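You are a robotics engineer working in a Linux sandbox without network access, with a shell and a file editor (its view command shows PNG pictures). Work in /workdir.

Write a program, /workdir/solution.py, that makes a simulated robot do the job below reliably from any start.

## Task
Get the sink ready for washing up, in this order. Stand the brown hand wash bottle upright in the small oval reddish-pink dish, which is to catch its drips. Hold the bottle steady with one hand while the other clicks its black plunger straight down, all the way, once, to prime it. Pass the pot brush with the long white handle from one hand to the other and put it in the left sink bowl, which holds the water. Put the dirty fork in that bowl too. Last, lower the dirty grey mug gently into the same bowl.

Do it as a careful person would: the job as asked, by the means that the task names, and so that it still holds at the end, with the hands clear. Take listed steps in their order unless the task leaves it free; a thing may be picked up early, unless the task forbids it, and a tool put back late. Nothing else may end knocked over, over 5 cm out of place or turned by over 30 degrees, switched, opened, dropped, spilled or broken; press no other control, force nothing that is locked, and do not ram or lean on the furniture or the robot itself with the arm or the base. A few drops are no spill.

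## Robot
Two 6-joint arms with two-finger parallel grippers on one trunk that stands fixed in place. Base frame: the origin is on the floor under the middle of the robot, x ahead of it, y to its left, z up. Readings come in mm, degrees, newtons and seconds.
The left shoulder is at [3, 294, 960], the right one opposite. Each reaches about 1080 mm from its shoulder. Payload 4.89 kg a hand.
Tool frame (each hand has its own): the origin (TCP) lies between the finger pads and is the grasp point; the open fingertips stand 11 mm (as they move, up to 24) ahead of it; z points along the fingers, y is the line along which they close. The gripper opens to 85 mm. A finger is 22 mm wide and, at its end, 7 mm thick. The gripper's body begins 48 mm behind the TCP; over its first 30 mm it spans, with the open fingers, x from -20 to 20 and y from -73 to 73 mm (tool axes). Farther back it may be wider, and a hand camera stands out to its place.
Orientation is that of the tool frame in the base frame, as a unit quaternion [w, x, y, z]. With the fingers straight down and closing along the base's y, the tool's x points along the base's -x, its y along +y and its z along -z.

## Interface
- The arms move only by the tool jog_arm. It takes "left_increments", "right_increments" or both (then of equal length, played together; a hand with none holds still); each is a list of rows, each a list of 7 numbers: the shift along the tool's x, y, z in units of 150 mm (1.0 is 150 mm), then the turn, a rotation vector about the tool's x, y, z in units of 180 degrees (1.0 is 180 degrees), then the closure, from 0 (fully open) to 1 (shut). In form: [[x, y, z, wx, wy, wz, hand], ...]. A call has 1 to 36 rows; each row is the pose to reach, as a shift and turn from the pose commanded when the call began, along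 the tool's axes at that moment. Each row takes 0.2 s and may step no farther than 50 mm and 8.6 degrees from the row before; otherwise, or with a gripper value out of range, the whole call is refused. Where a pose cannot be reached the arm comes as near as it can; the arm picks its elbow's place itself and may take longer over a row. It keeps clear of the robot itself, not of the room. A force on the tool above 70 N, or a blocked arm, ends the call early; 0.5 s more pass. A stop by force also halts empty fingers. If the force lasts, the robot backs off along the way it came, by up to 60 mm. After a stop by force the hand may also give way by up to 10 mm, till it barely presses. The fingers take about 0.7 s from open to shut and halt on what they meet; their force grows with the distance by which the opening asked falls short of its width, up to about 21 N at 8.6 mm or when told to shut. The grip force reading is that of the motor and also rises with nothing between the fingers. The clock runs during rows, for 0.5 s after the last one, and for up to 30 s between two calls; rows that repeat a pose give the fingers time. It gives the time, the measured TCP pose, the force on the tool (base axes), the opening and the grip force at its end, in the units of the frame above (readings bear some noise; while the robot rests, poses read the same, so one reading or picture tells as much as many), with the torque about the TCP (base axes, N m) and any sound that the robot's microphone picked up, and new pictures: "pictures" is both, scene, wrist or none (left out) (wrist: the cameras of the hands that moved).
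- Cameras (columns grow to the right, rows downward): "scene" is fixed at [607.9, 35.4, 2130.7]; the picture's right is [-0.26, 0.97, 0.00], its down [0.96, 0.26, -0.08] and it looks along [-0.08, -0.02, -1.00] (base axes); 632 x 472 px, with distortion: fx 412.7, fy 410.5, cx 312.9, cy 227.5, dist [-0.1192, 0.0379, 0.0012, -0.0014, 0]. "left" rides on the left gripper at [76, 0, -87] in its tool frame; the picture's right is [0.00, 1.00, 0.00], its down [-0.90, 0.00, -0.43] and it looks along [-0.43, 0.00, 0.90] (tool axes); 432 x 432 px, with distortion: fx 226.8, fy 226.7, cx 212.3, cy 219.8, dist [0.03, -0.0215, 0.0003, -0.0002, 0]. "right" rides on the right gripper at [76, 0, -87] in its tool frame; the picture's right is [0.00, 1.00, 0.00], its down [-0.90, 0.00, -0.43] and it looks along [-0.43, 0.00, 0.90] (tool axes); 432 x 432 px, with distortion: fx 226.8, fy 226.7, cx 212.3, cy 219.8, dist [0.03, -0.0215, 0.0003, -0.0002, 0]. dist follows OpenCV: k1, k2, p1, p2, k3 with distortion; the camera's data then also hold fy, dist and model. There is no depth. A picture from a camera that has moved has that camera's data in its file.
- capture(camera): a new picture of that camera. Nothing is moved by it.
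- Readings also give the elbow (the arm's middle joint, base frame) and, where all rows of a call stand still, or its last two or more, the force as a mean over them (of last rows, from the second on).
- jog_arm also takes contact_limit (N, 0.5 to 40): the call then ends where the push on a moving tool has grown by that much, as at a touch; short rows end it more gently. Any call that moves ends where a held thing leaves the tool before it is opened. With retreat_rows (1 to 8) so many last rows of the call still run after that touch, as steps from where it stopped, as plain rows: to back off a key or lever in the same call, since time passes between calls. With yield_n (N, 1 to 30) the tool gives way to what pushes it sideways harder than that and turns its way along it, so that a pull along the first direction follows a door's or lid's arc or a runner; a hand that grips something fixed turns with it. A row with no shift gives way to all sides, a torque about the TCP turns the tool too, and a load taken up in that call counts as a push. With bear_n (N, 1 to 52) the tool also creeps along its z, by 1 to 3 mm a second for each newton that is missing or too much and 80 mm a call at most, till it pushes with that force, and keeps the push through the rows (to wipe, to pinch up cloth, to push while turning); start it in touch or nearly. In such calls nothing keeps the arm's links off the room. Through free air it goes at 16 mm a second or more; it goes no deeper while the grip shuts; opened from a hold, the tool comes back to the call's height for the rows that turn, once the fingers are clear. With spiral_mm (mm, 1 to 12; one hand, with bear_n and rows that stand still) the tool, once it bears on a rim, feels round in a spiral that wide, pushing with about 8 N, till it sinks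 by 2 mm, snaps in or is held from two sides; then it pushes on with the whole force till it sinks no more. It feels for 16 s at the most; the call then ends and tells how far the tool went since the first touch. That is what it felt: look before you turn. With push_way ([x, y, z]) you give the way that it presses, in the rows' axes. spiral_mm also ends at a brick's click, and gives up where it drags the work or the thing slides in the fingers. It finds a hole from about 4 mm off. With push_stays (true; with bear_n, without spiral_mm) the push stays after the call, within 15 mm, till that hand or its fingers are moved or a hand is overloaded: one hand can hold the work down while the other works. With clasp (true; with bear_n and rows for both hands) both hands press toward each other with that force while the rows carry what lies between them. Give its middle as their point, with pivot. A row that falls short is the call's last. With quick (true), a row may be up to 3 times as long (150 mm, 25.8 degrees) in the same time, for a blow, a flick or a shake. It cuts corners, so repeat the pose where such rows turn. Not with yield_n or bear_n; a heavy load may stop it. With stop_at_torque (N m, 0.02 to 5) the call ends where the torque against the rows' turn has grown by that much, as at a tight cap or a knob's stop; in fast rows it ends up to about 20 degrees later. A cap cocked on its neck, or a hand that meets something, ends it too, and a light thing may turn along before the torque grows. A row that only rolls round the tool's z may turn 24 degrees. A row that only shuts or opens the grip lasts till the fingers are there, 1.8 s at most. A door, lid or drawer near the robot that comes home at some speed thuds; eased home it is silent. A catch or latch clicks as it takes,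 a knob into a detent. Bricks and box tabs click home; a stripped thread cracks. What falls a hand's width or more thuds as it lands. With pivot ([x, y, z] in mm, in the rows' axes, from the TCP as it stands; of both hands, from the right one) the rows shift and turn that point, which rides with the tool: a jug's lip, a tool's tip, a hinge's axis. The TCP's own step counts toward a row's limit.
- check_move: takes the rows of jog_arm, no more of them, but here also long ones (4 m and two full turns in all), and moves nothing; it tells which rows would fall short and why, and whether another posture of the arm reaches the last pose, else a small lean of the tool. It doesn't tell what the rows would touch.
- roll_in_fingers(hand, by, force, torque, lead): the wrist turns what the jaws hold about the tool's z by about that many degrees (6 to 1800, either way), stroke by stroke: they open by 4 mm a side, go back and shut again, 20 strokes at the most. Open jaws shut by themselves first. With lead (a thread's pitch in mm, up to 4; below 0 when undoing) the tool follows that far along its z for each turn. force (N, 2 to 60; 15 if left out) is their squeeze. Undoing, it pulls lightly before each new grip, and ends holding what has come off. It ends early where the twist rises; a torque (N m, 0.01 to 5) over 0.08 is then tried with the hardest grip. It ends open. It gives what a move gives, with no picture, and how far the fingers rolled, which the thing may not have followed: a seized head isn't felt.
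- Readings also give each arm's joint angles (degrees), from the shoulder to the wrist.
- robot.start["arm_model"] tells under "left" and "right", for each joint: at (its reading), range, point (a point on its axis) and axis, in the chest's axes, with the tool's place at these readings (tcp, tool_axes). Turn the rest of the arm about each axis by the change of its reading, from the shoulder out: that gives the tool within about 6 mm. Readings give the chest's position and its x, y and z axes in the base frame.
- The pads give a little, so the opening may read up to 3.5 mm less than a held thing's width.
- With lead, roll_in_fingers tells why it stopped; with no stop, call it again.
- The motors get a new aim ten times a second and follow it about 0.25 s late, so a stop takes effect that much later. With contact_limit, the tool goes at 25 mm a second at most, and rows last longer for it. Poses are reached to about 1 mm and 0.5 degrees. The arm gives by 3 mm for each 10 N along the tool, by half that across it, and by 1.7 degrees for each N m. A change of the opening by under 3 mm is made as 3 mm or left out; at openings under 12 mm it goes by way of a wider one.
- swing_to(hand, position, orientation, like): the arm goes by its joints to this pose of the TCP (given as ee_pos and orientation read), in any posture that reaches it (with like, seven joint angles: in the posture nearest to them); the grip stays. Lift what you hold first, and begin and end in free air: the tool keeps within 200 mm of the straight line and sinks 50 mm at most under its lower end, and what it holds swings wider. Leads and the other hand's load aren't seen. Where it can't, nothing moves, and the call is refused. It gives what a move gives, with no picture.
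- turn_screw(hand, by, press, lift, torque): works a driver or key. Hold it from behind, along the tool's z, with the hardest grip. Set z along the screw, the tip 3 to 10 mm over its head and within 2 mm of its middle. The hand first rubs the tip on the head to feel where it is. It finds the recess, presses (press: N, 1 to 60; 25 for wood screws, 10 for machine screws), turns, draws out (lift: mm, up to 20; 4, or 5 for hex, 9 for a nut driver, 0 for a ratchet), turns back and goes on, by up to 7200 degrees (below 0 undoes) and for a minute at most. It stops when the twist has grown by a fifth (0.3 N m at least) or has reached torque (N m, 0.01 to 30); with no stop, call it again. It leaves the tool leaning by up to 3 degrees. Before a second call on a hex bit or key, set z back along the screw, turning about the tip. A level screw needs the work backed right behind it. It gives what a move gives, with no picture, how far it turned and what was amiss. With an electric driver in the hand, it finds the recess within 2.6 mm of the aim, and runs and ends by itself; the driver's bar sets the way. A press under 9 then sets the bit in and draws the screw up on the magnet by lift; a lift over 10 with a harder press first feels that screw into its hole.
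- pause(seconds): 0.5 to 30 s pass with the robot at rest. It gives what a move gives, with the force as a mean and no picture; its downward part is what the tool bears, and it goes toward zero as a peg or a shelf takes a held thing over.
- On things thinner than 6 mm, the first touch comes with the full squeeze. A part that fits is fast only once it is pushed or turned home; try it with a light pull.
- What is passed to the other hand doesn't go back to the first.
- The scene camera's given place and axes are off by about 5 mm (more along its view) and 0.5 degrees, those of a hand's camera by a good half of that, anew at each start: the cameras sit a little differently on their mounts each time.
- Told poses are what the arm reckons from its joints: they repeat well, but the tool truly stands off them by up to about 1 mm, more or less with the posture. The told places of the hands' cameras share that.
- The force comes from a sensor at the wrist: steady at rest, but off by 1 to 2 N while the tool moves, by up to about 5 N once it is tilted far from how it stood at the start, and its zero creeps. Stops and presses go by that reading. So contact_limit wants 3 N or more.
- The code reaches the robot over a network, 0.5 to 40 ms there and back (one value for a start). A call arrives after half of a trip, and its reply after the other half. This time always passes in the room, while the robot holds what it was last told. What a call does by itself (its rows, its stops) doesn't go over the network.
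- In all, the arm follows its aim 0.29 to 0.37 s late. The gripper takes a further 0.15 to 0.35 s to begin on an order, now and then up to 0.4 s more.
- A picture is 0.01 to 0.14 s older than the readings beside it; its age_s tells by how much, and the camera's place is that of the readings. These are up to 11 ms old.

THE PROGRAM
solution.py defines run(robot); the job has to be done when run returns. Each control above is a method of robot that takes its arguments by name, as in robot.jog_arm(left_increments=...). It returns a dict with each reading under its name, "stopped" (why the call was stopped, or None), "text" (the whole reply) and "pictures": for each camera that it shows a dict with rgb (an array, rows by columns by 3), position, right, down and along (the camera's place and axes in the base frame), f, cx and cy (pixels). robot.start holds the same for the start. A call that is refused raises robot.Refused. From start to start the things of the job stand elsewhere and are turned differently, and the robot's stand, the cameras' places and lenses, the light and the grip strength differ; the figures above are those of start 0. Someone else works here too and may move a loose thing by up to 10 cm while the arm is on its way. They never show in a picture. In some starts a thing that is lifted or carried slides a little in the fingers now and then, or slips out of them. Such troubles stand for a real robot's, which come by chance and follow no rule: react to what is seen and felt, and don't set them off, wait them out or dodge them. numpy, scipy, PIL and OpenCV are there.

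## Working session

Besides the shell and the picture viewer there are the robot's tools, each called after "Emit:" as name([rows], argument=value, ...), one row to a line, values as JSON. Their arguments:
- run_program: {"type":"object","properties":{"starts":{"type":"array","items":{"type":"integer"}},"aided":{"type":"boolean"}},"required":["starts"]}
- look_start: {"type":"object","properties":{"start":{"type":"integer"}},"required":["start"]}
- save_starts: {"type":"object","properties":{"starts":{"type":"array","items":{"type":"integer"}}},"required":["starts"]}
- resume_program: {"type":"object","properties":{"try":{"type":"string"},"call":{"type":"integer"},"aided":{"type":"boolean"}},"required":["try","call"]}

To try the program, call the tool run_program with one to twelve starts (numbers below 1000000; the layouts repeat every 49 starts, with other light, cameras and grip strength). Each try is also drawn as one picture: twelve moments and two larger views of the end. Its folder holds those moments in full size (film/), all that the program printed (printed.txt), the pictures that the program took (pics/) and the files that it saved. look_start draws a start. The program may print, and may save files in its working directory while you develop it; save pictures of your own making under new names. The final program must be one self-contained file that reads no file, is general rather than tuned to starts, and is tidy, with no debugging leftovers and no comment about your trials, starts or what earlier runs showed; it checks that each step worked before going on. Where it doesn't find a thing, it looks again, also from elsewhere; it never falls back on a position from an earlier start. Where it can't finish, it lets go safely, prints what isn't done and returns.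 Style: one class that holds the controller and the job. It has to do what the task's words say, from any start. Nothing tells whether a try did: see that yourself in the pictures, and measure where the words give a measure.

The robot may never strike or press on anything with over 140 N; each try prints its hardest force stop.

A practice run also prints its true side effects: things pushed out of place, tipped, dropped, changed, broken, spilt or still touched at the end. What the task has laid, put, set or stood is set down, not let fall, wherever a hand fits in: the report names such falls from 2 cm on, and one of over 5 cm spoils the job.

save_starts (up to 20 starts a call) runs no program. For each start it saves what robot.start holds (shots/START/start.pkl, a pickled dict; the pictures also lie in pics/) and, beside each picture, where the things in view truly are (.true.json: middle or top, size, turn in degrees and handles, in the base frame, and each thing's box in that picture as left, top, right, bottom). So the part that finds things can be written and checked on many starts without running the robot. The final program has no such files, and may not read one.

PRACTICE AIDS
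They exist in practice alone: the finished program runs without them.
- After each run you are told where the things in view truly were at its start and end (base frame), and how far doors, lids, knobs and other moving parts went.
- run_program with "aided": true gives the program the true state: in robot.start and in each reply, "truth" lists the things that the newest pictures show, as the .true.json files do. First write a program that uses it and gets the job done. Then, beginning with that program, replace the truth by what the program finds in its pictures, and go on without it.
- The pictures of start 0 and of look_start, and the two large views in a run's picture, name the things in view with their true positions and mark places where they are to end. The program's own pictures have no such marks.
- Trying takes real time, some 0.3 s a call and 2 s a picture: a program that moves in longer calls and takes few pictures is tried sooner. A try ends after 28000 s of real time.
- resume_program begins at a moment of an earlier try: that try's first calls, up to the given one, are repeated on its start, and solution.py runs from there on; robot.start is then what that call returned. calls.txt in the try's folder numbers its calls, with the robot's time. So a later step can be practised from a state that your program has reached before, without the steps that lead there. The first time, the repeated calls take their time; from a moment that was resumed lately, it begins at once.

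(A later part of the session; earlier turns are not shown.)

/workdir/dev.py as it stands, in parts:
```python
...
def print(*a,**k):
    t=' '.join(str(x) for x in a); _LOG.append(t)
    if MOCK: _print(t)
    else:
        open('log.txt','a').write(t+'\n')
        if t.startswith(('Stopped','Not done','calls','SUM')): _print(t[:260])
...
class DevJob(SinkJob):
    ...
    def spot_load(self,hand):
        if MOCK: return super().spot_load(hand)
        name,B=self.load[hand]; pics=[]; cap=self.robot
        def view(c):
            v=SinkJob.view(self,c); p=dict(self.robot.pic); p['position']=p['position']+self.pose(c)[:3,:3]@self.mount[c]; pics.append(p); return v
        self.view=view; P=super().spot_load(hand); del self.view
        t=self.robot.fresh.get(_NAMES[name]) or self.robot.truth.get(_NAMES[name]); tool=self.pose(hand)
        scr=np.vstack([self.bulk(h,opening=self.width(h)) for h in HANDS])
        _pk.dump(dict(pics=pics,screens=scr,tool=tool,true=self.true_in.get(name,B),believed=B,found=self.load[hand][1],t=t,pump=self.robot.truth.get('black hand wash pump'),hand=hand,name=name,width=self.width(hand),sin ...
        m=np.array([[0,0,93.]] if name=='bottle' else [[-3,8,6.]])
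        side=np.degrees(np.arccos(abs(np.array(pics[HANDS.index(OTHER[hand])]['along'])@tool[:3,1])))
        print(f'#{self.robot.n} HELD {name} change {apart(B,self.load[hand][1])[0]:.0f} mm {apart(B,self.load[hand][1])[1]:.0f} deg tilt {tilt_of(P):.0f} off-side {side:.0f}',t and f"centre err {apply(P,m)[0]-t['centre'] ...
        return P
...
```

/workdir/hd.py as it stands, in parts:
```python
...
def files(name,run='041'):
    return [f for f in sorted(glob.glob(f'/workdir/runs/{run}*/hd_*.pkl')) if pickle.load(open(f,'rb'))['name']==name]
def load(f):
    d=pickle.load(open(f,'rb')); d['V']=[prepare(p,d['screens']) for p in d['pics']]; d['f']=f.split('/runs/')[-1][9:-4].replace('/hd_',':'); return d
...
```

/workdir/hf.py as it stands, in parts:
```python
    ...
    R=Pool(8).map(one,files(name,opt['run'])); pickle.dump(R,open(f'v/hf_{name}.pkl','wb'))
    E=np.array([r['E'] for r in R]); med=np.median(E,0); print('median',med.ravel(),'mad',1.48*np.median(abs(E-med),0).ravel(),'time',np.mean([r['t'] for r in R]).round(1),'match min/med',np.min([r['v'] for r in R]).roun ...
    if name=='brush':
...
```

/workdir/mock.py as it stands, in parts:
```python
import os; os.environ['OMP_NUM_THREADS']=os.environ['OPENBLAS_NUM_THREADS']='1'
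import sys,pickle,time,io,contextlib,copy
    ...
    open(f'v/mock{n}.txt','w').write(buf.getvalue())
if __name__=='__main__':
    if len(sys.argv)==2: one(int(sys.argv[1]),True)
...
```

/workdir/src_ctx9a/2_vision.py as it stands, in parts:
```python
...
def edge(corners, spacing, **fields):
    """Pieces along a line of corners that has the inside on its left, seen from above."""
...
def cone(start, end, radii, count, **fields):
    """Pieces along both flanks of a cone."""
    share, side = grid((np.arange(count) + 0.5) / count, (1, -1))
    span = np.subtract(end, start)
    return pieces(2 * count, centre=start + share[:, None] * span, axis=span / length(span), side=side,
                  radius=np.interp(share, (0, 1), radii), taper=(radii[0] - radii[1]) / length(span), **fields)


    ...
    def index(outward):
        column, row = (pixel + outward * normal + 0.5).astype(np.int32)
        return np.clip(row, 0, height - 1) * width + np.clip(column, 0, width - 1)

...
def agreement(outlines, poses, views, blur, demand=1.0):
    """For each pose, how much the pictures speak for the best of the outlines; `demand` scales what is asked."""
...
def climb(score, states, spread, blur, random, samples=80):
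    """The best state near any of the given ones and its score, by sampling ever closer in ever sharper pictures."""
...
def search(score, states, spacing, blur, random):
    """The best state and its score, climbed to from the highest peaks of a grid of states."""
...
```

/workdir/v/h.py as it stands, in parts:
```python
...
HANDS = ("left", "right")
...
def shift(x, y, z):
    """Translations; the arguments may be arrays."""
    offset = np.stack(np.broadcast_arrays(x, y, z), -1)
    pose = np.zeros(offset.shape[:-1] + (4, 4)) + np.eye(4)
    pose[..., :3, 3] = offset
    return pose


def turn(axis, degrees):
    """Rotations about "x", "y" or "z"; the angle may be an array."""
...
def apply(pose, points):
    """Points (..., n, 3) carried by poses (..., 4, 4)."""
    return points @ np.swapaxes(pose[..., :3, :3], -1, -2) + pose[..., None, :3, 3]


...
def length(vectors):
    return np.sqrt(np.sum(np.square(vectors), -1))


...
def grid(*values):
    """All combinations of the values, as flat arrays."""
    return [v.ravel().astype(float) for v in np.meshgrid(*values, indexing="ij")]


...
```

View /workdir/v/sheet.png

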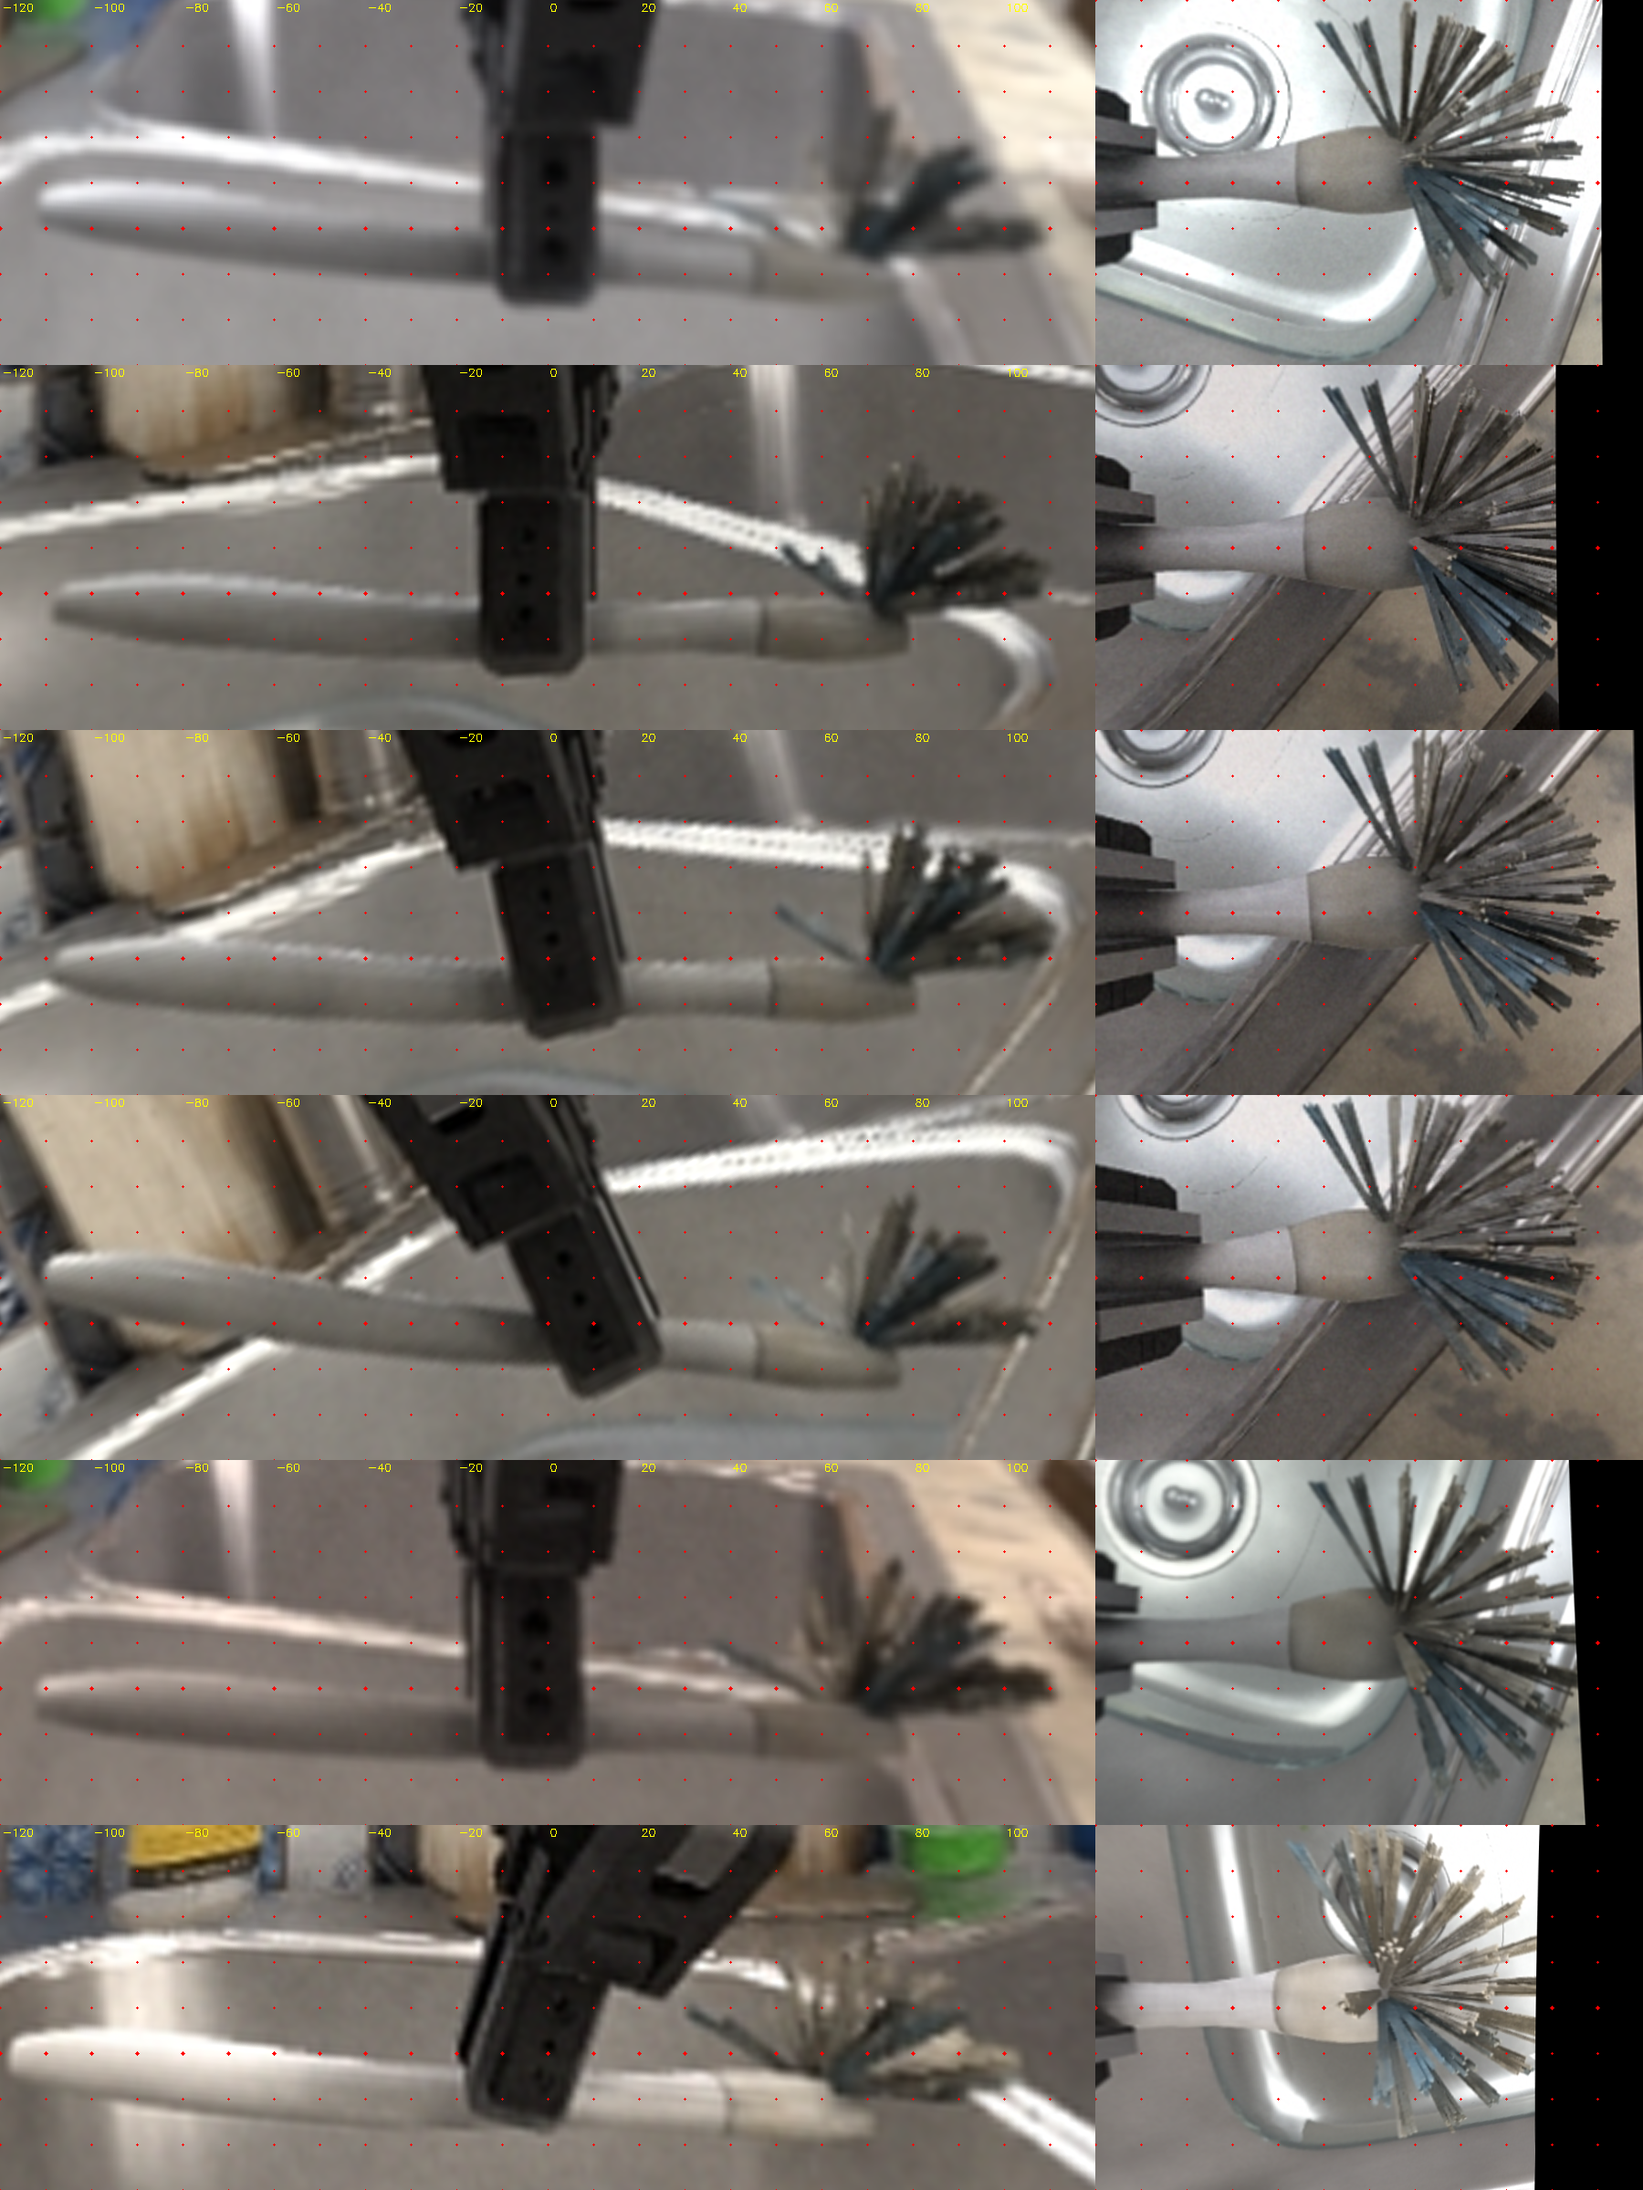

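```bash
cd /workdir && cat v/mockall.txt | cut -c1-200 | head -60; cat > hg.py <<'EOF'
import os; os.environ['OMP_NUM_THREADS']=os.environ['OPENBLAS_NUM_THREADS']='1'
import sys,time
from hd import *
from multiprocessing import Pool
cv2.setNumThreads(1)
opt=dict(demand=0.5,blur=3.0,views=(0,1),prior=(20,3,15,20,8,30),run='042',zmax=5,wb=1.,wd=1.,wl=0,wf=1.,wh=1.,own=1.,quiet=0)
for a in sys.argv[1:]: k,v=a.split('='); opt[k]=eval(v)
def held_brush():
    spine = np.c_[(-110, -90, -60, -20, 15, 44, 62), np.zeros(7), (2, 0.5, -2, -6, -7, -8, -9)]
    radii = (3, 6.5, 8, 6.5, 4.7, 6, 7)
    root = np.array([70., 0, -4])
    heading, rise = grid((-70,-35,0,35,70), (10, 45)); heading=np.r_[heading,0,0]; rise=np.r_[rise,27,75]
    ways = (turn("z", heading) @ turn("y", -rise))[:, :3, 0]
    wb,wd,wl,wf,wh=[opt[k] for k in ('wb','wd','wl','wf','wh')]
    return np.concatenate([
        *(cone(*spine[i:i + 2], radii[i:i + 2], count, cues=np.multiply((75, wl, 0, 0, 47),wh)) for i, count in enumerate((3, 4, 4, 4, 3))),
        cone(*spine[5:7], radii[5:7], 3, corner=(0, 2.5), cues=np.multiply((70, 0, 0, 45, 34),wf)),
        *(edge(root + np.outer((12, 34), way), 11, cues=np.multiply((55, 0, 0, 0, 18),wb)) for way in ways),
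        cone(root+(6,0,6),root+(19,0,17),(9,22),3,corner=(0,6),cues=np.multiply((0,-50,0,0,25),wd),probe=8),
        ])
O=[held_brush()]
def fit(views, tool, in_tool, random):
    def moved(s):
        return turn("y", s[:,3]) @ turn("z", s[:,4]) @ turn("x", s[:,5]) @ shift(*s.T[:3]) @ in_tool
    def moved(s):
        return shift(0,0,15) @ shift(0,0,s[:,2]) @ turn("y", s[:,3]) @ turn("z", s[:,4]) @ turn("x", s[:,5]) @ shift(s[:,0],s[:,1],-15) @ in_tool
    def score(s, blur):
        P=tool @ moved(s)
        return sum(w*agreement(O, P, [v], blur, opt['demand']) for w,v in views) - length(s / opt['prior']) - np.maximum(s[:,2]-opt['zmax'],0)
    st=np.transpose(grid(np.arange(-40,41,5),0,np.arange(-15,6,5),np.arange(-48,49,4),(-4,0,4),0))
    s,v=search(score,st,(5,2,5,4,3,8),opt['blur'],random)
    return moved(s[None])[0],v,s,climb(score,np.zeros((3,6)),(3,1,2,2,2,4),2.,random)[1]
def one(f):
    d=load(f); t0=time.process_time(); me=HANDS.index(d['hand'])
    I,v,s,v0=fit([(w,d['V'][i]) for w,i in ((opt['own'],me),(1,1-me)) if w],d['tool'],d['believed'],np.random.default_rng(0))
    pts=np.array([[-78,0,0],[84,0,0.]]) 
    T=d['tool']@d['true']; E=(apply(d['tool']@I,pts)-apply(T,pts))@T[:3,:3]; E0=(apply(d['tool']@d['believed'],pts)-apply(T,pts))@T[:3,:3]
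    return dict(f=d['f'],file=f,I=I,v=v,v0=v0,s=s,E=E,E0=E0,t=time.process_time()-t0)
if __name__=='__main__':
    R=Pool(2).map(one,files('brush',opt['run'])); pickle.dump(R,open(f'v/hg.pkl','wb'))
    E=np.array([r['E'] for r in R]); med=np.median(E,0); print(sys.argv[1:],'median',med.ravel(),'mad',1.48*np.median(abs(E-med),0).ravel(),'time',np.mean([r['t'] for r in R]).round(1),'match min/med',np.min([r['v'] for r in R]).round(1),np.median([r['v'] for r in R]).round(1))
    bad=[r for r in R if abs(r['E'][0]).max()>9]
    if not opt['quiet']:
      for r in (R if opt['run']=='042' else bad): print(r['f'],'v',round(r['v'],1),round(r['v0'],1),'E',r['E'].ravel(),'was',r['E0'][0],'s',r['s'],'<<<' if abs(r['E'][0]).max()>9 else '')
    print(len(bad),'of',len(R),[r['f'] for r in bad])
EOF
python3 hg.py
```

```text
0 sim 290s calls 133 cpu 41 bR bR bR fR mL sep ['193', '20', '29'] []
2 sim 273s calls 131 cpu 33 bR bL bR fR mL sep ['279', '30', '26'] []
1 sim 295s calls 132 cpu 80 bL bR bR fL mL sep ['-43', '-43', '-43', '186', '22', '59'] ['route left margin 30 FAILED 4.3s', 'route left margin 20 FAILED 3.9s', 'route left margin 12 FAILED 4.0s', 'ro
[] median [-0.4 -1.3 -2.1 -2.3  5.1  1.1] mad [2.9 5.8 7.  3.5 5.7 5. ] time 0.2 match min/med 11.6 20.9
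1:078 v 20.7 20.9 E [-6.3 -1.4 -2.  -6.3  2.6 -5.1] was [0. 0. 0.] s [-5.1  0.   5.  -1.3 -2.6  4.5] 
1:105 v 11.6 13.5 E [  6.   10.1 -20.2  -6.5 -19.3  34.9] was [  1.8  -1.7 -11.2] s [-0.2  0.  -3.4 12.6  2.  26.1] <<<
130:069 v 28.2 30.1 E [-4.1 -6.7  5.7 -4.7  4.6 -2.4] was [0. 0. 0.] s [-4.7  1.  -1.7 -2.9 -4.   1.3] 
130:082 v 25.6 25.8 E [-2.4 -6.6  5.  -3.1  6.1 -2.4] was [  1.3  -2.2 -14.6] s [ -3.1  -0.   -1.8 -13.4  -3.   -1.1] 
130:097 v 22.9 10.8 E [-2.4 -4.9  3.2 -3.   7.4 -3.9] was [  5.7  -3.5 -29. ] s [ -4.   -1.6  -0.2 -24.6  -1.8  -4.5] 
136:070 v 28.4 28.4 E [ 1.1  2.9 -4.5  0.9  1.1  2.5] was [0. 0. 0.] s [  1.1  -1.4   0.9   2.3   0.7 -15.3] 
136:083 v 26.8 26.4 E [ 3.9 -8.2  1.3  3.1  7.5  0.6] was [  8.1  -1.7 -13.9] s [ -3.8   0.7   1.3 -12.3  -4.7 -15.7] 
136:098 v 21.2 8.1 E [-0.5  1.1  7.1 -0.8  5.5 -2.2] was [ 19.2  -0.  -28. ] s [-15.   -1.5   1.3 -27.3   0.2  -4.9] 
2:069 v 26.5 26.8 E [-2.3 -1.5 -2.7 -2.4  1.3  0.5] was [0. 0. 0.] s [-2.3  0.4  1.4  1.3 -0.8 -8. ] 
2:082 v 30.0 28.7 E [ 1.  -7.1 -4.9  0.2  8.1  1.6] was [  0.9  -2.4 -12.9] s [ 0.1  1.4  1.4 -6.8 -3.6 -4.3] 
2:097 v 18.8 13.8 E [-0.3 -1.1 -5.7 -0.9 11.   1.5] was [  7.3  -2.9 -25.5] s [ -4.5  -1.    1.5 -17.6  -1.6 -20.7] 
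2:112 v 21.6 10.8 E [ 0.1 -1.1 -6.3 -0.6  9.2  3.8] was [ 14.9  -3.4 -34.7] s [ -7.9  -0.4   1.9 -25.4  -0.5  -5.5] 
5:081 v 18.9 19.6 E [-3.1  2.6 -3.  -3.1  3.7  0.1] was [0. 0. 0.] s [ -2.9  -1.6   0.7   2.1   3.3 -27.8] 
5:094 v 22.1 23.7 E [-1.  -8.8  3.3 -2.2 10.1 -0.9] was [  2.7  -0.2 -10.9] s [ -4.2   2.4  -0.2 -10.9  -4.6  -4.2] 
5:109 v 19.3 14.8 E [-0.7 -8.3  1.8 -2.  12.   0.7] was [  8.2  -1.5 -23.5] s [ -6.5   1.8   1.5 -21.5  -3.2  -8.6] 
5:119 v 16.8 8.2 E [  1.2 -15.1 -27.6 -14.4  12.6  36. ] was [  5.5 -23.4   3.3] s [-8.7 -1.6 -9.4 27.   6.6  3.9] <<<
5:157 v 14.2 14.9 E [  5.3 -15.5 -37.  -20.5  19.1  43.7] was [  8.2  -1.4 -37.4] s [ -4.8   0.3  -1.6   1.9  -3.9 -25.7] <<<
7:070 v 25.6 25.6 E [ 0.6  3.8 -1.9  0.5 -1.9  2. ] was [0. 0. 0.] s [ 0.6 -1.3  0.1  1.4  1.8  1.5] 
7:084 v 24.9 25.1 E [ 0.2  2.6 -1.1  0.1  4.7  4.7] was [  5.6   0.3 -11.2] s [-4.9 -1.3 -0.4 -7.2  1.1 -2.4] 
7:099 v 21.3 11.5 E [-1.4  0.9  0.7 -1.5  6.   6.4] was [  7.4  -0.5 -23.2] s [ -5.2  -0.6  -1.  -17.7   0.8  -0.5] 
7:109 v 18.6 8.9 E [  1.5 -11.9 -31.4 -15.   11.8  35.9] was [  1.  -12.8   3.7] s [ -5.5  -0.7  -2.1  27.   -3.  -11.2] <<<
7:148 v 27.7 27.7 E [ 11.3  -3.8 -28.2  -1.6  14.5  32.5] was [ 10.1   1.6 -25.2] s [-0.2 -0.   0.1  2.5 -4.2 -1.1] <<<
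8:069 v 20.4 19.9 E [-1.5  2.7 -2.2 -1.5 -1.7 -1.7] was [0. 0. 0.] s [-1.5 -0.8  2.   0.1  1.6  3. ] 
8:083 v 17.1 17.5 E [-0.7  2.   0.2 -0.7 -0.9  2. ] was [  9.1  -1.7 -11.1] s [-9.4 -1.   0.1 -9.   2.   3.4] 
8:098 v 14.0 10.4 E [-5.9  0.   5.2 -6.4  4.2 -5.6] was [ 11.6  -2.4 -24.4] s [-14.8  -1.9   1.1 -24.   -0.4 -20.5] 
8:113 v 14.0 1.5 E [-4.   1.  15.7 -5.8  2.  -8.5] was [ 14.2  -2.6 -35.3] s [-10.1  -1.6  -2.4 -38.3   0.4 -16.4] <<<
8:123 v 15.1 13.3 E [  4.2  -5.3 -64.6  -8.5   2.1  -2.1] was [  9.1  -5.4 -49.3] s [-12.6  -0.6   3.5   4.3  -0.1  -0.4] <<<
8:149 v 19.8 18.3 E [ 16.4  -1.1 -45.1 -16.1  -5.3  52.2] was [ 19.9  -4.  -45.3] s [-2.7  0.8 -0.4 -1.3  2.4  3.7] <<<
8 of 28 ['1:105', '5:119', '5:157', '7:109', '7:148', '8:113', '8:123', '8:149']
```

```bash
cd /workdir && awk '/RES swung/{p=1} p' runs/042_start5/log.txt | head -34 | cut -c1-200; awk '/RES swung/{p=1} p' runs/042_start7/log.txt | head -24 | cut -c1-200; cat v/mockall.txt | cut -c1-300
```

```text
RES swung by 23
#105 t302.7 L play<travel<<genexpr><park n22  p[ 329.8  478.4 1282.4] F[0.6 0.7 0.3] M[-0.09, 0.08, 0.01] w40.4 g0.1  
#106 t305.5 R play<travel<pass_brush<move_brush n7  p[ 479.7  -82.2 1011.9] F[0.6 0.5 0.4] M[-0.04, 0.08, 0.0] w12.4 g43.3  
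#107 t310.1 L play<travel<<genexpr><look_at n19  p[ 322.   -24.7 1130. ] F[-0.2 -1.6  0.6] M[0.14, 0.08, 0.2] w40.4 g0.0  
#109 HELD brush change 10 mm 35 deg tilt 30 off-side 13 centre err [-6.5  3.2 -6.9] true tilt 28
#110 t315.9 L play<travel<take_over<take_over n20  p[ 485.6   20.8 1107.4] F[-0.4  1.5  0.4] M[-0.18, -0.08, 0.09] w40.4 g0.0  
#111 t321.2 L play<follow<line<feel n23 {'contact_limit': 6} p[ 470.5  -12.7 1031.2] F[-0.9  3.5  3. ] M[-0.23, -0.06, 0.11] w40.4 g0.0  
#112 t322.7 L play<set_fingers<pinch<take_over n2  p[ 470.7  -12.7 1030.2] F[-0.5  2.   0.5] M[-0.26, -0.09, 0.1] w0.0 g32.0  
#113 t324.4 L play<set_fingers<pinch<take_over n2  p[ 470.3  -12.7 1030.5] F[-1.2  1.9  1.3] M[-0.27, 0.0, 0.06] w39.6 g0.0  
#114 t326.9 L play<follow<line<take_over n9  p[ 485.9   19.8 1106.8] F[-0.4  1.6 -0.7] M[-0.25, -0.06, 0.07] w40.0 g0.1  
SUM   take False w 40.0
#115 t331.1 L play<travel<<genexpr><park n17  p[ 332.   479.5 1282.4] F[0.3 0.9 0.3] M[-0.12, 0.04, 0.0] w40.0 g0.0  
   off by 3.2 mm 0.3 deg q [-41.1 -27.9  89.   61.   90.  -41.3] want [-41.5 -28.4  89.7  61.3  90.  -41.5]
#116 t335.3 R play<travel<pass_brush<move_brush n14  p[ 469.4  -84.  1017. ] F[0.3 0.6 0.4] M[-0.07, 0.1, -0.02] w12.4 g42.5  
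#117 t340.2 L play<travel<<genexpr><look_at n21  p[ 534.9   30.6 1172.1] F[-0.3  2.6  0.5] M[-0.25, -0.07, 0.17] w40.0 g0.0  
#119 HELD brush change 6 mm 29 deg tilt 24 off-side 3 centre err [  0.1  -1.4 -12.9] true tilt 17
#120 t346.8 L play<travel<take_over<take_over n24  p[ 384.9   -5.9 1048.8] F[-0.2  0.   0.3] M[0.02, -0.01, 0.03] w40.0 g0.0  
#121 t350.7 L play<follow<line<feel n23 {'contact_limit': 6} p[ 401.6  -30.7 1004.4] F[-0.3 -0.3 -0.7] M[-0.03, -0.09, 0.05] w40.0 g0.0 stopped in row 17 (left hand): the force on the tool changed by 
#122 t352.6 L play<follow<line<take_over n6  p[ 385.6   -4.8 1049.6] F[-0.6 -0.4 -0.3] M[0.02, -0.1, 0.07] w40.0 g0.1  
SUM   take False w 40.0
#123 t356.9 L play<travel<<genexpr><park n18  p[ 331.1  480.5 1279.1] F[0.3 0.5 0.3] M[-0.08, 0.03, 0.01] w40.0 g0.1  
   berth brush right K[-210.  120.  927.] yaw 90 tilt 0 cost 8.4 sep 150 armgap 69 q[ 38.  33.  76.  76.  76. 129.]
#124 t361.8 R play<travel<put_down<pass_brush n20  p[ 423.7    0.4 1002.5] F[-1.2 -0.1  0.3] M[0.02, -0.13, 0.12] w12.4 g43.0  
#125 t366.3 R play<travel<put_down<pass_brush n19  p[381.6  78.4 987. ] F[-0.8 -1.2 -3. ] M[0.09, 0.11, -0.11] w12.4 g43.4  
#126 t370.6 R play<follow<line<feel n20 {'contact_limit': 4.0} p[381.7  78.6 940.9] F[-1.5 -0.7 -1.1] M[0.02, 0.03, -0.02] w12.4 g42.3 stopped in row 19 (right hand): the force on the tool changed by 
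   lowered True [-0.1  0.2 -1.2]
#127 t372.1 R play<set_fingers<release<put_down n2  p[381.7  78.6 941.3] F[-2.3 -0.4 -0.6] M[0.03, 0.04, -0.03] w40.8 g0.0  
#128 t374.6 R play<follow<line<back_off n9  p[ 429.2   88.9 1010.6] F[-0.3 -0.4 -3. ] M[-0.01, 0.2, -0.06] w40.8 g0.0  
   book mug left gaps 31 43 21 ahead -93 z[   0.   -0. -100.] x[-69.9  71.5  -0. ] q[-40.2 -33.7 136.  102.3  90.  -85.8] 1.9s
#129 t382.0 R play<travel<<genexpr><park n23  p[ 327.5 -478.6 1281.2] F[-0.3  1.   0.1] M[-0.13, -0.02, 0.0] w40.4 g0.0  
   off by 3.1 mm 0.3 deg q [-41.4 -28.7  89.6  61.   90.2 -41.4] want [-41.5 -28.4  89.7  61.3  90.  -41.5]
#130 t386.1 L play<travel<<genexpr><look_at n17  p[ 404.7  124.2 1111.1] F[-0.1  1.7  0.3] M[-0.25, -0.02, 0.06] w40.0 g0.2  
SUM #131 spot brush left NO match 3.8 1.7s K[-223.6  122.6   81.1] err [ 3.9 -5.   1. ] 0 tilt 32
#132 t391.9 L play<travel<<genexpr><park n17  p[ 330.   480.5 1279.4] F[0.1 0.5 0.2] M[-0.08, 0.01, 0.01] w40.0 g0.1  
RES swung by 19
#95 t269.6 L play<travel<<genexpr><park n23  p[ 331.4  639.6 1279. ] F[ 0.6  0.  -0.3] M[0.03, 0.08, 0.01] w40.3 g0.1  
#96 t271.9 R play<travel<pass_brush<move_brush n5  p[ 579.9  -89.2 1011.6] F[-0.1  0.6  0.8] M[-0.06, -0.04, 0.0] w12.5 g28.0  
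#97 t276.6 L play<travel<<genexpr><look_at n20  p[ 397.7   64.5 1157.3] F[-0.3 -2.7 -0.5] M[0.21, -0.11, 0.23] w40.3 g0.1  
#99 HELD brush change 5 mm 27 deg tilt 25 off-side 12 centre err [-2.4  4.9 -0.8] true tilt 26
#100 t281.6 L play<travel<take_over<take_over n16  p[ 635.6    9.  1107.3] F[ 0.1 -0.5  0.8] M[0.1, -0.03, -0.02] w40.3 g0.1  
#101 t286.9 L play<follow<line<feel n23 {'contact_limit': 6} p[ 608.6  -18.  1032.8] F[ 2.7 -0.1  2.5] M[0.1, 0.0, -0.04] w40.8 g0.7  
#102 t288.6 L play<set_fingers<pinch<take_over n2  p[ 608.7  -18.2 1031.9] F[0.7 0.1 0.8] M[0.04, 0.05, 0.01] w0.0 g18.1  
#103 t290.3 L play<set_fingers<pinch<take_over n2  p[ 608.7  -18.1 1031.9] F[ 0.5 -0.1  0.7] M[0.06, 0.01, 0.0] w40.1 g0.1  
#104 t292.8 L play<follow<line<take_over n9  p[ 635.4    9.2 1106.6] F[ 0.4 -0.5 -0.4] M[0.06, 0.05, -0.04] w40.1 g0.0  
SUM   take False w 40.1
#105 t297.9 L play<travel<<genexpr><park n22  p[ 332.4  639.7 1283.2] F[ 0.5 -0.1 -0.2] M[0.05, 0.05, -0.01] w40.1 g0.1  
   off by 4.0 mm 0.6 deg q [-61.3 -18.5  84.1  65.8  90.2 -61.7] want [-61.8 -18.7  84.7  66.   90.  -61.8]
#106 t302.8 R play<travel<pass_brush<move_brush n18  p[ 576.7  -89.2 1012.2] F[-0.4  1.   0.9] M[-0.13, -0.03, -0.03] w12.0 g27.4  
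#107 t308.1 L play<travel<<genexpr><look_at n23  p[ 645.8   26.1 1170.7] F[ 0.9 -0.7  0.7] M[0.16, 0.05, -0.14] w40.1 g0.1  
   off by 4.1 mm 0.2 deg q [  10.1   30.5   51.5   65.4   51.3 -115.6] want [  10.3   30.1   52.3   65.8   51.4 -115.5]
#109 HELD brush change 7 mm 27 deg tilt 25 off-side 7 centre err [ -3.    1.4 -10.8] true tilt 18
#110 t315.2 L play<travel<take_over<take_over n25  p[ 452.4  -29.1 1030.4] F[-0.6 -2.4 -1. ] M[0.2, -0.19, 0.22] w40.1 g0.1  
#111 t320.5 L play<follow<line<feel n23 {'contact_limit': 6} p[508.4 -52.1 969.6] F[-1.7  1.1  0.1] M[0.16, -0.17, 0.2] w40.3 g0.8  
#112 t322.4 L play<set_fingers<pinch<take_over n2  p[508.5 -52.  969.6] F[-0.5 -1.6 -0.9] M[0.13, -0.15, 0.14] w0.0 g20.3  
#113 t324.1 L play<set_fingers<pinch<take_over n2  p[508.5 -52.  969.5] F[-0.6 -1.5 -0.8] M[0.11, -0.15, 0.14] w40.1 g0.0  
#114 t326.5 L play<follow<line<take_over n9  p[ 452.2  -29.2 1028.8] F[-0.3 -1.8 -1.2] M[0.16, -0.16, 0.15] w40.1 g0.1  
SUM   take False w 40.1
#115 t333.1 L play<travel<<genexpr><park n28  p[ 329.5  639.8 1280.7] F[ 0.8  0.2 -0.1] M[0.01, 0.09, 0.01] w40.1 g0.1  
0 sim 290s calls 133 cpu 41 bR bR bR fR mL sep ['193', '20', '29'] []
2 sim 273s calls 131 cpu 33 bR bL bR fR mL sep ['279', '30', '26'] []
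1 sim 295s calls 132 cpu 80 bL bR bR fL mL sep ['-43', '-43', '-43', '186', '22', '59'] ['route left margin 30 FAILED 4.3s', 'route left margin 20 FAILED 3.9s', 'route left margin 12 FAILED 4.0s', 'route left margin 12 FAILED 3.9s', 'SUM again   berth bottle left K[-260.  291.  914.] yaw 38 tilt 0 c
```

```bash
cd /workdir && ps aux | grep mock | head; cat v/mockall.txt | cut -c1-700; grep -E "grip|berth|route" v/mock1.txt | head -20
```

```text
agent    12161  0.0  0.0   4320  2628 ?        S    14:08   0:00 grep mock
0 sim 290s calls 133 cpu 41 bR bR bR fR mL sep ['193', '20', '29'] []
2 sim 273s calls 131 cpu 33 bR bL bR fR mL sep ['279', '30', '26'] []
1 sim 295s calls 132 cpu 80 bL bR bR fL mL sep ['-43', '-43', '-43', '186', '22', '59'] ['route left margin 30 FAILED 4.3s', 'route left margin 20 FAILED 3.9s', 'route left margin 12 FAILED 4.0s', 'route left margin 12 FAILED 3.9s', 'SUM again   berth bottle left K[-260.  291.  914.] yaw 38 tilt 0 cost 7.5 sep -43 armgap 68 q[-44.  20.  84.  36.  66.  10.]', 'route left margin 30 FAILED 3.7s', 'route left margin 20 FAILED 3.6s', 'route left margin 12 FAILED 3.7s', 'route left margin 12 FAILED 3.9s', 'SUM again   berth bottle left K[-260.  291.  914.] yaw -22 tilt 0 cost 12.4 sep -43 armgap 47 q[-22.  32.  67.  29. 101.  -4.]', 'route left margin 30 FAILED 4.0s', 'route left margin 20 FAILED 
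3 sim 289s calls 133 cpu 30 bR bR bR fR mL sep ['269', '34', '37'] []
4 sim 299s calls 134 cpu 29 bR bR bR fR mL sep ['289', '34', '37'] []
   grip bottle left gaps 34 -1 8 ahead 8 z[ 61.6  70.9 -34.2] x[22.4 25.8 94. ] q[   5.7   64.7   33.7  156.1  140.1 -154.2] 0.2s
   berth bottle left K[-260.  291.  914.] yaw 8 tilt 0 cost 2.1 sep -43 armgap 53 q[-33.  29.  71.  30.  83.   3.]
   route left margin 30 FAILED 4.3s
   route left margin 20 FAILED 3.9s
   route left margin 12 FAILED 4.0s
   route left margin 12 FAILED 3.9s
SUM again   berth bottle left K[-260.  291.  914.] yaw 38 tilt 0 cost 7.5 sep -43 armgap 68 q[-44.  20.  84.  36.  66.  10.]
   route left margin 30 FAILED 3.7s
   route left margin 20 FAILED 3.6s
   route left margin 12 FAILED 3.7s
   route left margin 12 FAILED 3.9s
SUM again   berth bottle left K[-260.  291.  914.] yaw -22 tilt 0 cost 12.4 sep -43 armgap 47 q[-22.  32.  67.  29. 101.  -4.]
   route left margin 30 FAILED 4.0s
   route left margin 20 FAILED 3.8s
   route left margin 12 FAILED 3.7s
   route left margin 12 FAILED 3.5s
SUM again   berth bottle left K[-260.  291.  914.] yaw 22 tilt 0 cost 16.9 sep -43 armgap 44 q[  -3.   -4.  143.  199.  138. -156.]
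   grip bottle right gaps 50 79 66 ahead 8 z[  7.7  97.5 -20.8] x[ -1.6 -20.7 -97.8] q[ 49.4  61.3  47.1 183.7  54.9  -8.6] 0.3s
   grip brush right gaps 39 1 16 ahead -153 z[-27.   -5.7 -96.1] x[-94.  -20.   27.6] q[  1.7  48.6  73.  105.9  92.8  -9.9] 13.2s
   berth brush left K[-22.  44. 796.] yaw 135 tilt 10 cost 4.8 sep 186 armgap 66 q[ 12.  57.  50.  87. 103. 149.]
```

```bash
cd /workdir && sleep 570; cut -c1-260 v/mockall.txt | tail -n +4
```

```text
3 sim 289s calls 133 cpu 30 bR bR bR fR mL sep ['269', '34', '37'] []
4 sim 299s calls 134 cpu 29 bR bR bR fR mL sep ['289', '34', '37'] []
6 sim 285s calls 134 cpu 27 bR bR bR fR mL sep ['203', '9', '27'] []
5 sim 279s calls 133 cpu 30 bR bR bR fR mL sep ['372', '17', '30'] []
7 sim 307s calls 133 cpu 29 bR bR bR fR mL sep ['192', '22', '25'] []
8 sim 282s calls 132 cpu 32 bR bR bR fR mL sep ['285', '33', '25'] ['route left margin 30 FAILED 2.5s']
9 sim 276s calls 133 cpu 31 bR bR bR fR mL sep ['287', '17', '25'] []
10 sim 330s calls 152 cpu 35 bR bL bR bL fR mR sep ['60', '180', '17', '30'] ['route right margin 30 FAILED 3.1s', 'route right margin 30 FAILED 3.0s']
11 sim 293s calls 133 cpu 34 bR bR bR fL mL sep ['354', '34', '37'] []
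12 sim 276s calls 132 cpu 37 bR bR bR fR mL sep ['201', '27', '43'] []
13 sim 303s calls 134 cpu 34 bR bR bR fR mL sep ['283', '34', '12'] ['route right margin 30 FAILED 3.4s']
14 sim 293s calls 133 cpu 26 bR bR bR fR mL sep ['294', '22', '25'] []
15 sim 285s calls 133 cpu 29 bR bR bR fR mL sep ['237', '22', '25'] []
16 sim 282s calls 132 cpu 35 bR bR bR fR mL sep ['311', '22', '25'] ['route right margin 30 FAILED 3.2s']
18 sim 295s calls 133 cpu 29 bR bR bR fR mL sep ['207', '22', '25'] []
17 sim 295s calls 133 cpu 41 bR bR bR fR mR sep ['192', '33', '38'] ['route right margin 30 FAILED 3.0s']
20 sim 275s calls 133 cpu 28 bR bR bR fR mL sep ['326', '34', '37'] []
19 sim 302s calls 137 cpu 39 bR bR bR fR mL sep ['201', '22', '25'] ['route left margin 30 FAILED 2.0s', 'route left margin 30 FAILED 2.0s']
21 sim 277s calls 133 cpu 32 bR bR bR fR mL sep ['232', '20', '72'] []
22 sim 306s calls 134 cpu 34 bR bR bR fR mL sep ['306', '34', '12'] []
23 sim 273s calls 131 cpu 34 bR bR bR fR mL sep ['279', '17', '30'] []
24 sim 287s calls 132 cpu 30 bR bR bR fR mL sep ['269', '34', '37'] []
25 sim 294s calls 132 cpu 34 bR bR bR fR mL sep ['224', '34', '37'] []
26 sim 285s calls 133 cpu 28 bR bR bR fR mL sep ['353', '22', '25'] []
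27 sim 295s calls 133 cpu 34 bR bR bR fR mL sep ['333', '22', '25'] []
28 sim 297s calls 134 cpu 37 bR bR bR fR mL sep ['390', '34', '37'] ['route left margin 30 FAILED 2.2s', 'route left margin 30 FAILED 2.0s']
30 sim 289s calls 132 cpu 25 bR bR bR fR mL sep ['367', '34', '37'] []
29 sim 295s calls 133 cpu 38 bR bR bR fR mL sep ['218', '23', '26'] []
31 sim 290s calls 135 cpu 33 bR bL bR fR mL sep ['269', '36', '27'] []
32 sim 278s calls 133 cpu 29 bR bR bR fR mL sep ['252', '34', '12'] []
33 sim 290s calls 133 cpu 28 bR bR bR fR mL sep ['248', '34', '12'] []
34 sim 296s calls 135 cpu 31 bR bR bR fR mL sep ['174', '22', '25'] []
35 sim 298s calls 133 cpu 36 bR bR bR fR mL sep ['257', '34', '12'] []
36 sim 290s calls 136 cpu 37 bR bL bR fR mR sep ['180', '17', '52'] []
37 sim 302s calls 135 cpu 29 bR bR bR fR mL sep ['164', '22', '25'] []
38 sim 294s calls 133 cpu 38 bR bR bR fR mL sep ['260', '68', '16'] ['route right margin 30 FAILED 3.1s']
39 sim 294s calls 134 cpu 25 bR bR bR fR mL sep ['280', '22', '25'] []
40 sim 287s calls 133 cpu 25 bR bR bR fR mL sep ['215', '22', '25'] []
41 sim 298s calls 135 cpu 28 bR bR bR fR mL sep ['338', '22', '25'] []
42 sim 300s calls 134 cpu 28 bR bR bR fR mL sep ['280', '34', '37'] []
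```

```bash
cd /workdir && while pgrep -f mock.py >/dev/null; do sleep 5; done; cut -c1-260 v/mockall.txt | tail -n 14
```

```text
35 sim 298s calls 133 cpu 36 bR bR bR fR mL sep ['257', '34', '12'] []
36 sim 290s calls 136 cpu 37 bR bL bR fR mR sep ['180', '17', '52'] []
37 sim 302s calls 135 cpu 29 bR bR bR fR mL sep ['164', '22', '25'] []
38 sim 294s calls 133 cpu 38 bR bR bR fR mL sep ['260', '68', '16'] ['route right margin 30 FAILED 3.1s']
39 sim 294s calls 134 cpu 25 bR bR bR fR mL sep ['280', '22', '25'] []
40 sim 287s calls 133 cpu 25 bR bR bR fR mL sep ['215', '22', '25'] []
41 sim 298s calls 135 cpu 28 bR bR bR fR mL sep ['338', '22', '25'] []
42 sim 300s calls 134 cpu 28 bR bR bR fR mL sep ['280', '34', '37'] []
43 sim 294s calls 135 cpu 30 bR bR bR fR mL sep ['212', '22', '25'] []
44 sim 296s calls 133 cpu 32 bR bR bR fR mL sep ['226', '34', '12'] ['route right margin 30 FAILED 2.7s']
45 sim 300s calls 134 cpu 28 bR bL bR fR mL sep ['274', '22', '25'] []
47 sim 298s calls 135 cpu 27 bR bR bR fR mL sep ['288', '22', '25'] []
46 sim 297s calls 133 cpu 36 bR bR bR fR mL sep ['272', '47', '15'] []
48 sim 288s calls 133 cpu 28 bR bR bR fR mL sep ['343', '22', '25'] []
```

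```bash
cd /workdir && python3 - <<'EOF'
s=open('hg.py').read()
s=s.replace('''    def moved(s):
        return shift(0,0,15) @ shift(0,0,s[:,2]) @ turn("y", s[:,3]) @ turn("z", s[:,4]) @ turn("x", s[:,5]) @ shift(s[:,0],s[:,1],-15) @ in_tool
''','')
s=s.replace("zmax=5","zmax=99").replace("np.arange(-15,6,5),np.arange(-48,49,4),(-4,0,4),0","np.arange(-15,16,5),np.arange(-48,49,4),np.arange(-9,10,3),0")
s=s.replace("files('brush',opt['run']))","[f for f in files('brush',opt['run']) if not any(k in f for k in ('042_start1/hd_105','042_start5/hd_119','042_start5/hd_157','042_start7/hd_109','042_start7/hd_148','042_start8/hd_123','042_start8/hd_149'))])")
open('hg.py','w').write(s)
EOF
for p in "(20,3,15,20,8,30)" "(20,2,4,20,1,2)" "(10,1,2,10,0.7,1)" "(20,1,2,20,0.5,1)"; do for r in 042 041; do python3 hg.py "prior=$p" "run='$r'" quiet=1; done; done
```

```text
['prior=(20,3,15,20,8,30)', "run='042'", 'quiet=1'] median [-1.1 -2.1  0.1 -1.7  4.6 -0.5] mad [2.6 6.8 5.3 2.5 3.4 3.6] time 0.3 match min/med 13.6 21.9
4 of 21 ['8:069', '8:083', '8:098', '8:113']
['prior=(20,3,15,20,8,30)', "run='041'", 'quiet=1'] median [-1.7 -2.8  0.6 -4.4  4.7 -1.9] mad [ 3.5  3.4 10.1  3.7  4.1 10.5] time 0.3 match min/med 8.2 13.6
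34 of 70 ['1:070', '1:073', '130:149', '130:152', '136:096', '136:117', '136:150', '2:082', '2:096', '2:114', '2:116', '3:080', '3:083', '3:115', '3:118', '3:133', '3:136', '3:151', '3:153', '4:148', '5:088', '5:090', '5:105', '5:123', '5:125', '5:140', '5:142', '6:079', '6:082', '6:113', '6:132', '6:134', '6:149', '6:151']
['prior=(20,2,4,20,1,2)', "run='042'", 'quiet=1'] median [-1.6 -0.1 -1.1 -2.   2.8  1.6] mad [2.4 2.9 5.  2.5 2.7 4.3] time 0.3 match min/med 12.7 21.3
1 of 21 ['8:113']
['prior=(20,2,4,20,1,2)', "run='041'", 'quiet=1'] median [-2.5 -1.4 -1.4 -4.5  4.   0.9] mad [2.8 1.7 7.  3.6 4.1 7.3] time 0.3 match min/med 7.1 11.1
26 of 70 ['1:070', '1:073', '130:082', '130:149', '130:152', '136:096', '136:117', '136:150', '2:114', '2:116', '3:080', '3:118', '3:133', '3:136', '3:151', '3:153', '5:088', '5:090', '5:140', '5:142', '6:079', '6:082', '6:132', '6:134', '6:149', '6:151']
['prior=(10,1,2,10,0.7,1)', "run='042'", 'quiet=1'] median [-1.6 -0.8 -1.1 -2.   2.6  1.4] mad [2.9 2.  3.5 2.7 2.6 3.7] time 0.3 match min/med 10.6 20.0
1 of 21 ['8:113']
['prior=(10,1,2,10,0.7,1)', "run='041'", 'quiet=1'] median [-3.6 -1.8 -2.2 -4.6  3.4  1.2] mad [3.6 1.6 5.1 4.1 4.  5.8] time 0.3 match min/med 5.1 9.6
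19 of 70 ['1:070', '1:073', '130:149', '130:152', '136:096', '136:117', '3:080', '3:118', '3:133', '3:136', '3:151', '3:153', '5:088', '5:090', '5:142', '6:079', '6:082', '6:132', '6:134']
['prior=(20,1,2,20,0.5,1)', "run='042'", 'quiet=1'] median [-1.6 -0.7 -1.3 -1.9  2.6  1.4] mad [2.8 1.7 4.  2.7 2.8 4.2] time 0.3 match min/med 10.9 20.9
1 of 21 ['8:113']
['prior=(20,1,2,20,0.5,1)', "run='041'", 'quiet=1'] median [-3.1 -1.3 -1.4 -4.6  3.3 -0. ] mad [3.6 1.3 6.2 4.2 3.6 6.1] time 0.3 match min/med 6.1 9.9
21 of 70 ['1:070', '1:073', '130:149', '130:152', '136:096', '136:117', '2:116', '3:080', '3:118', '3:136', '3:151', '3:153', '5:088', '5:090', '5:140', '5:142', '6:079', '6:082', '6:132', '6:134', '6:149']
```

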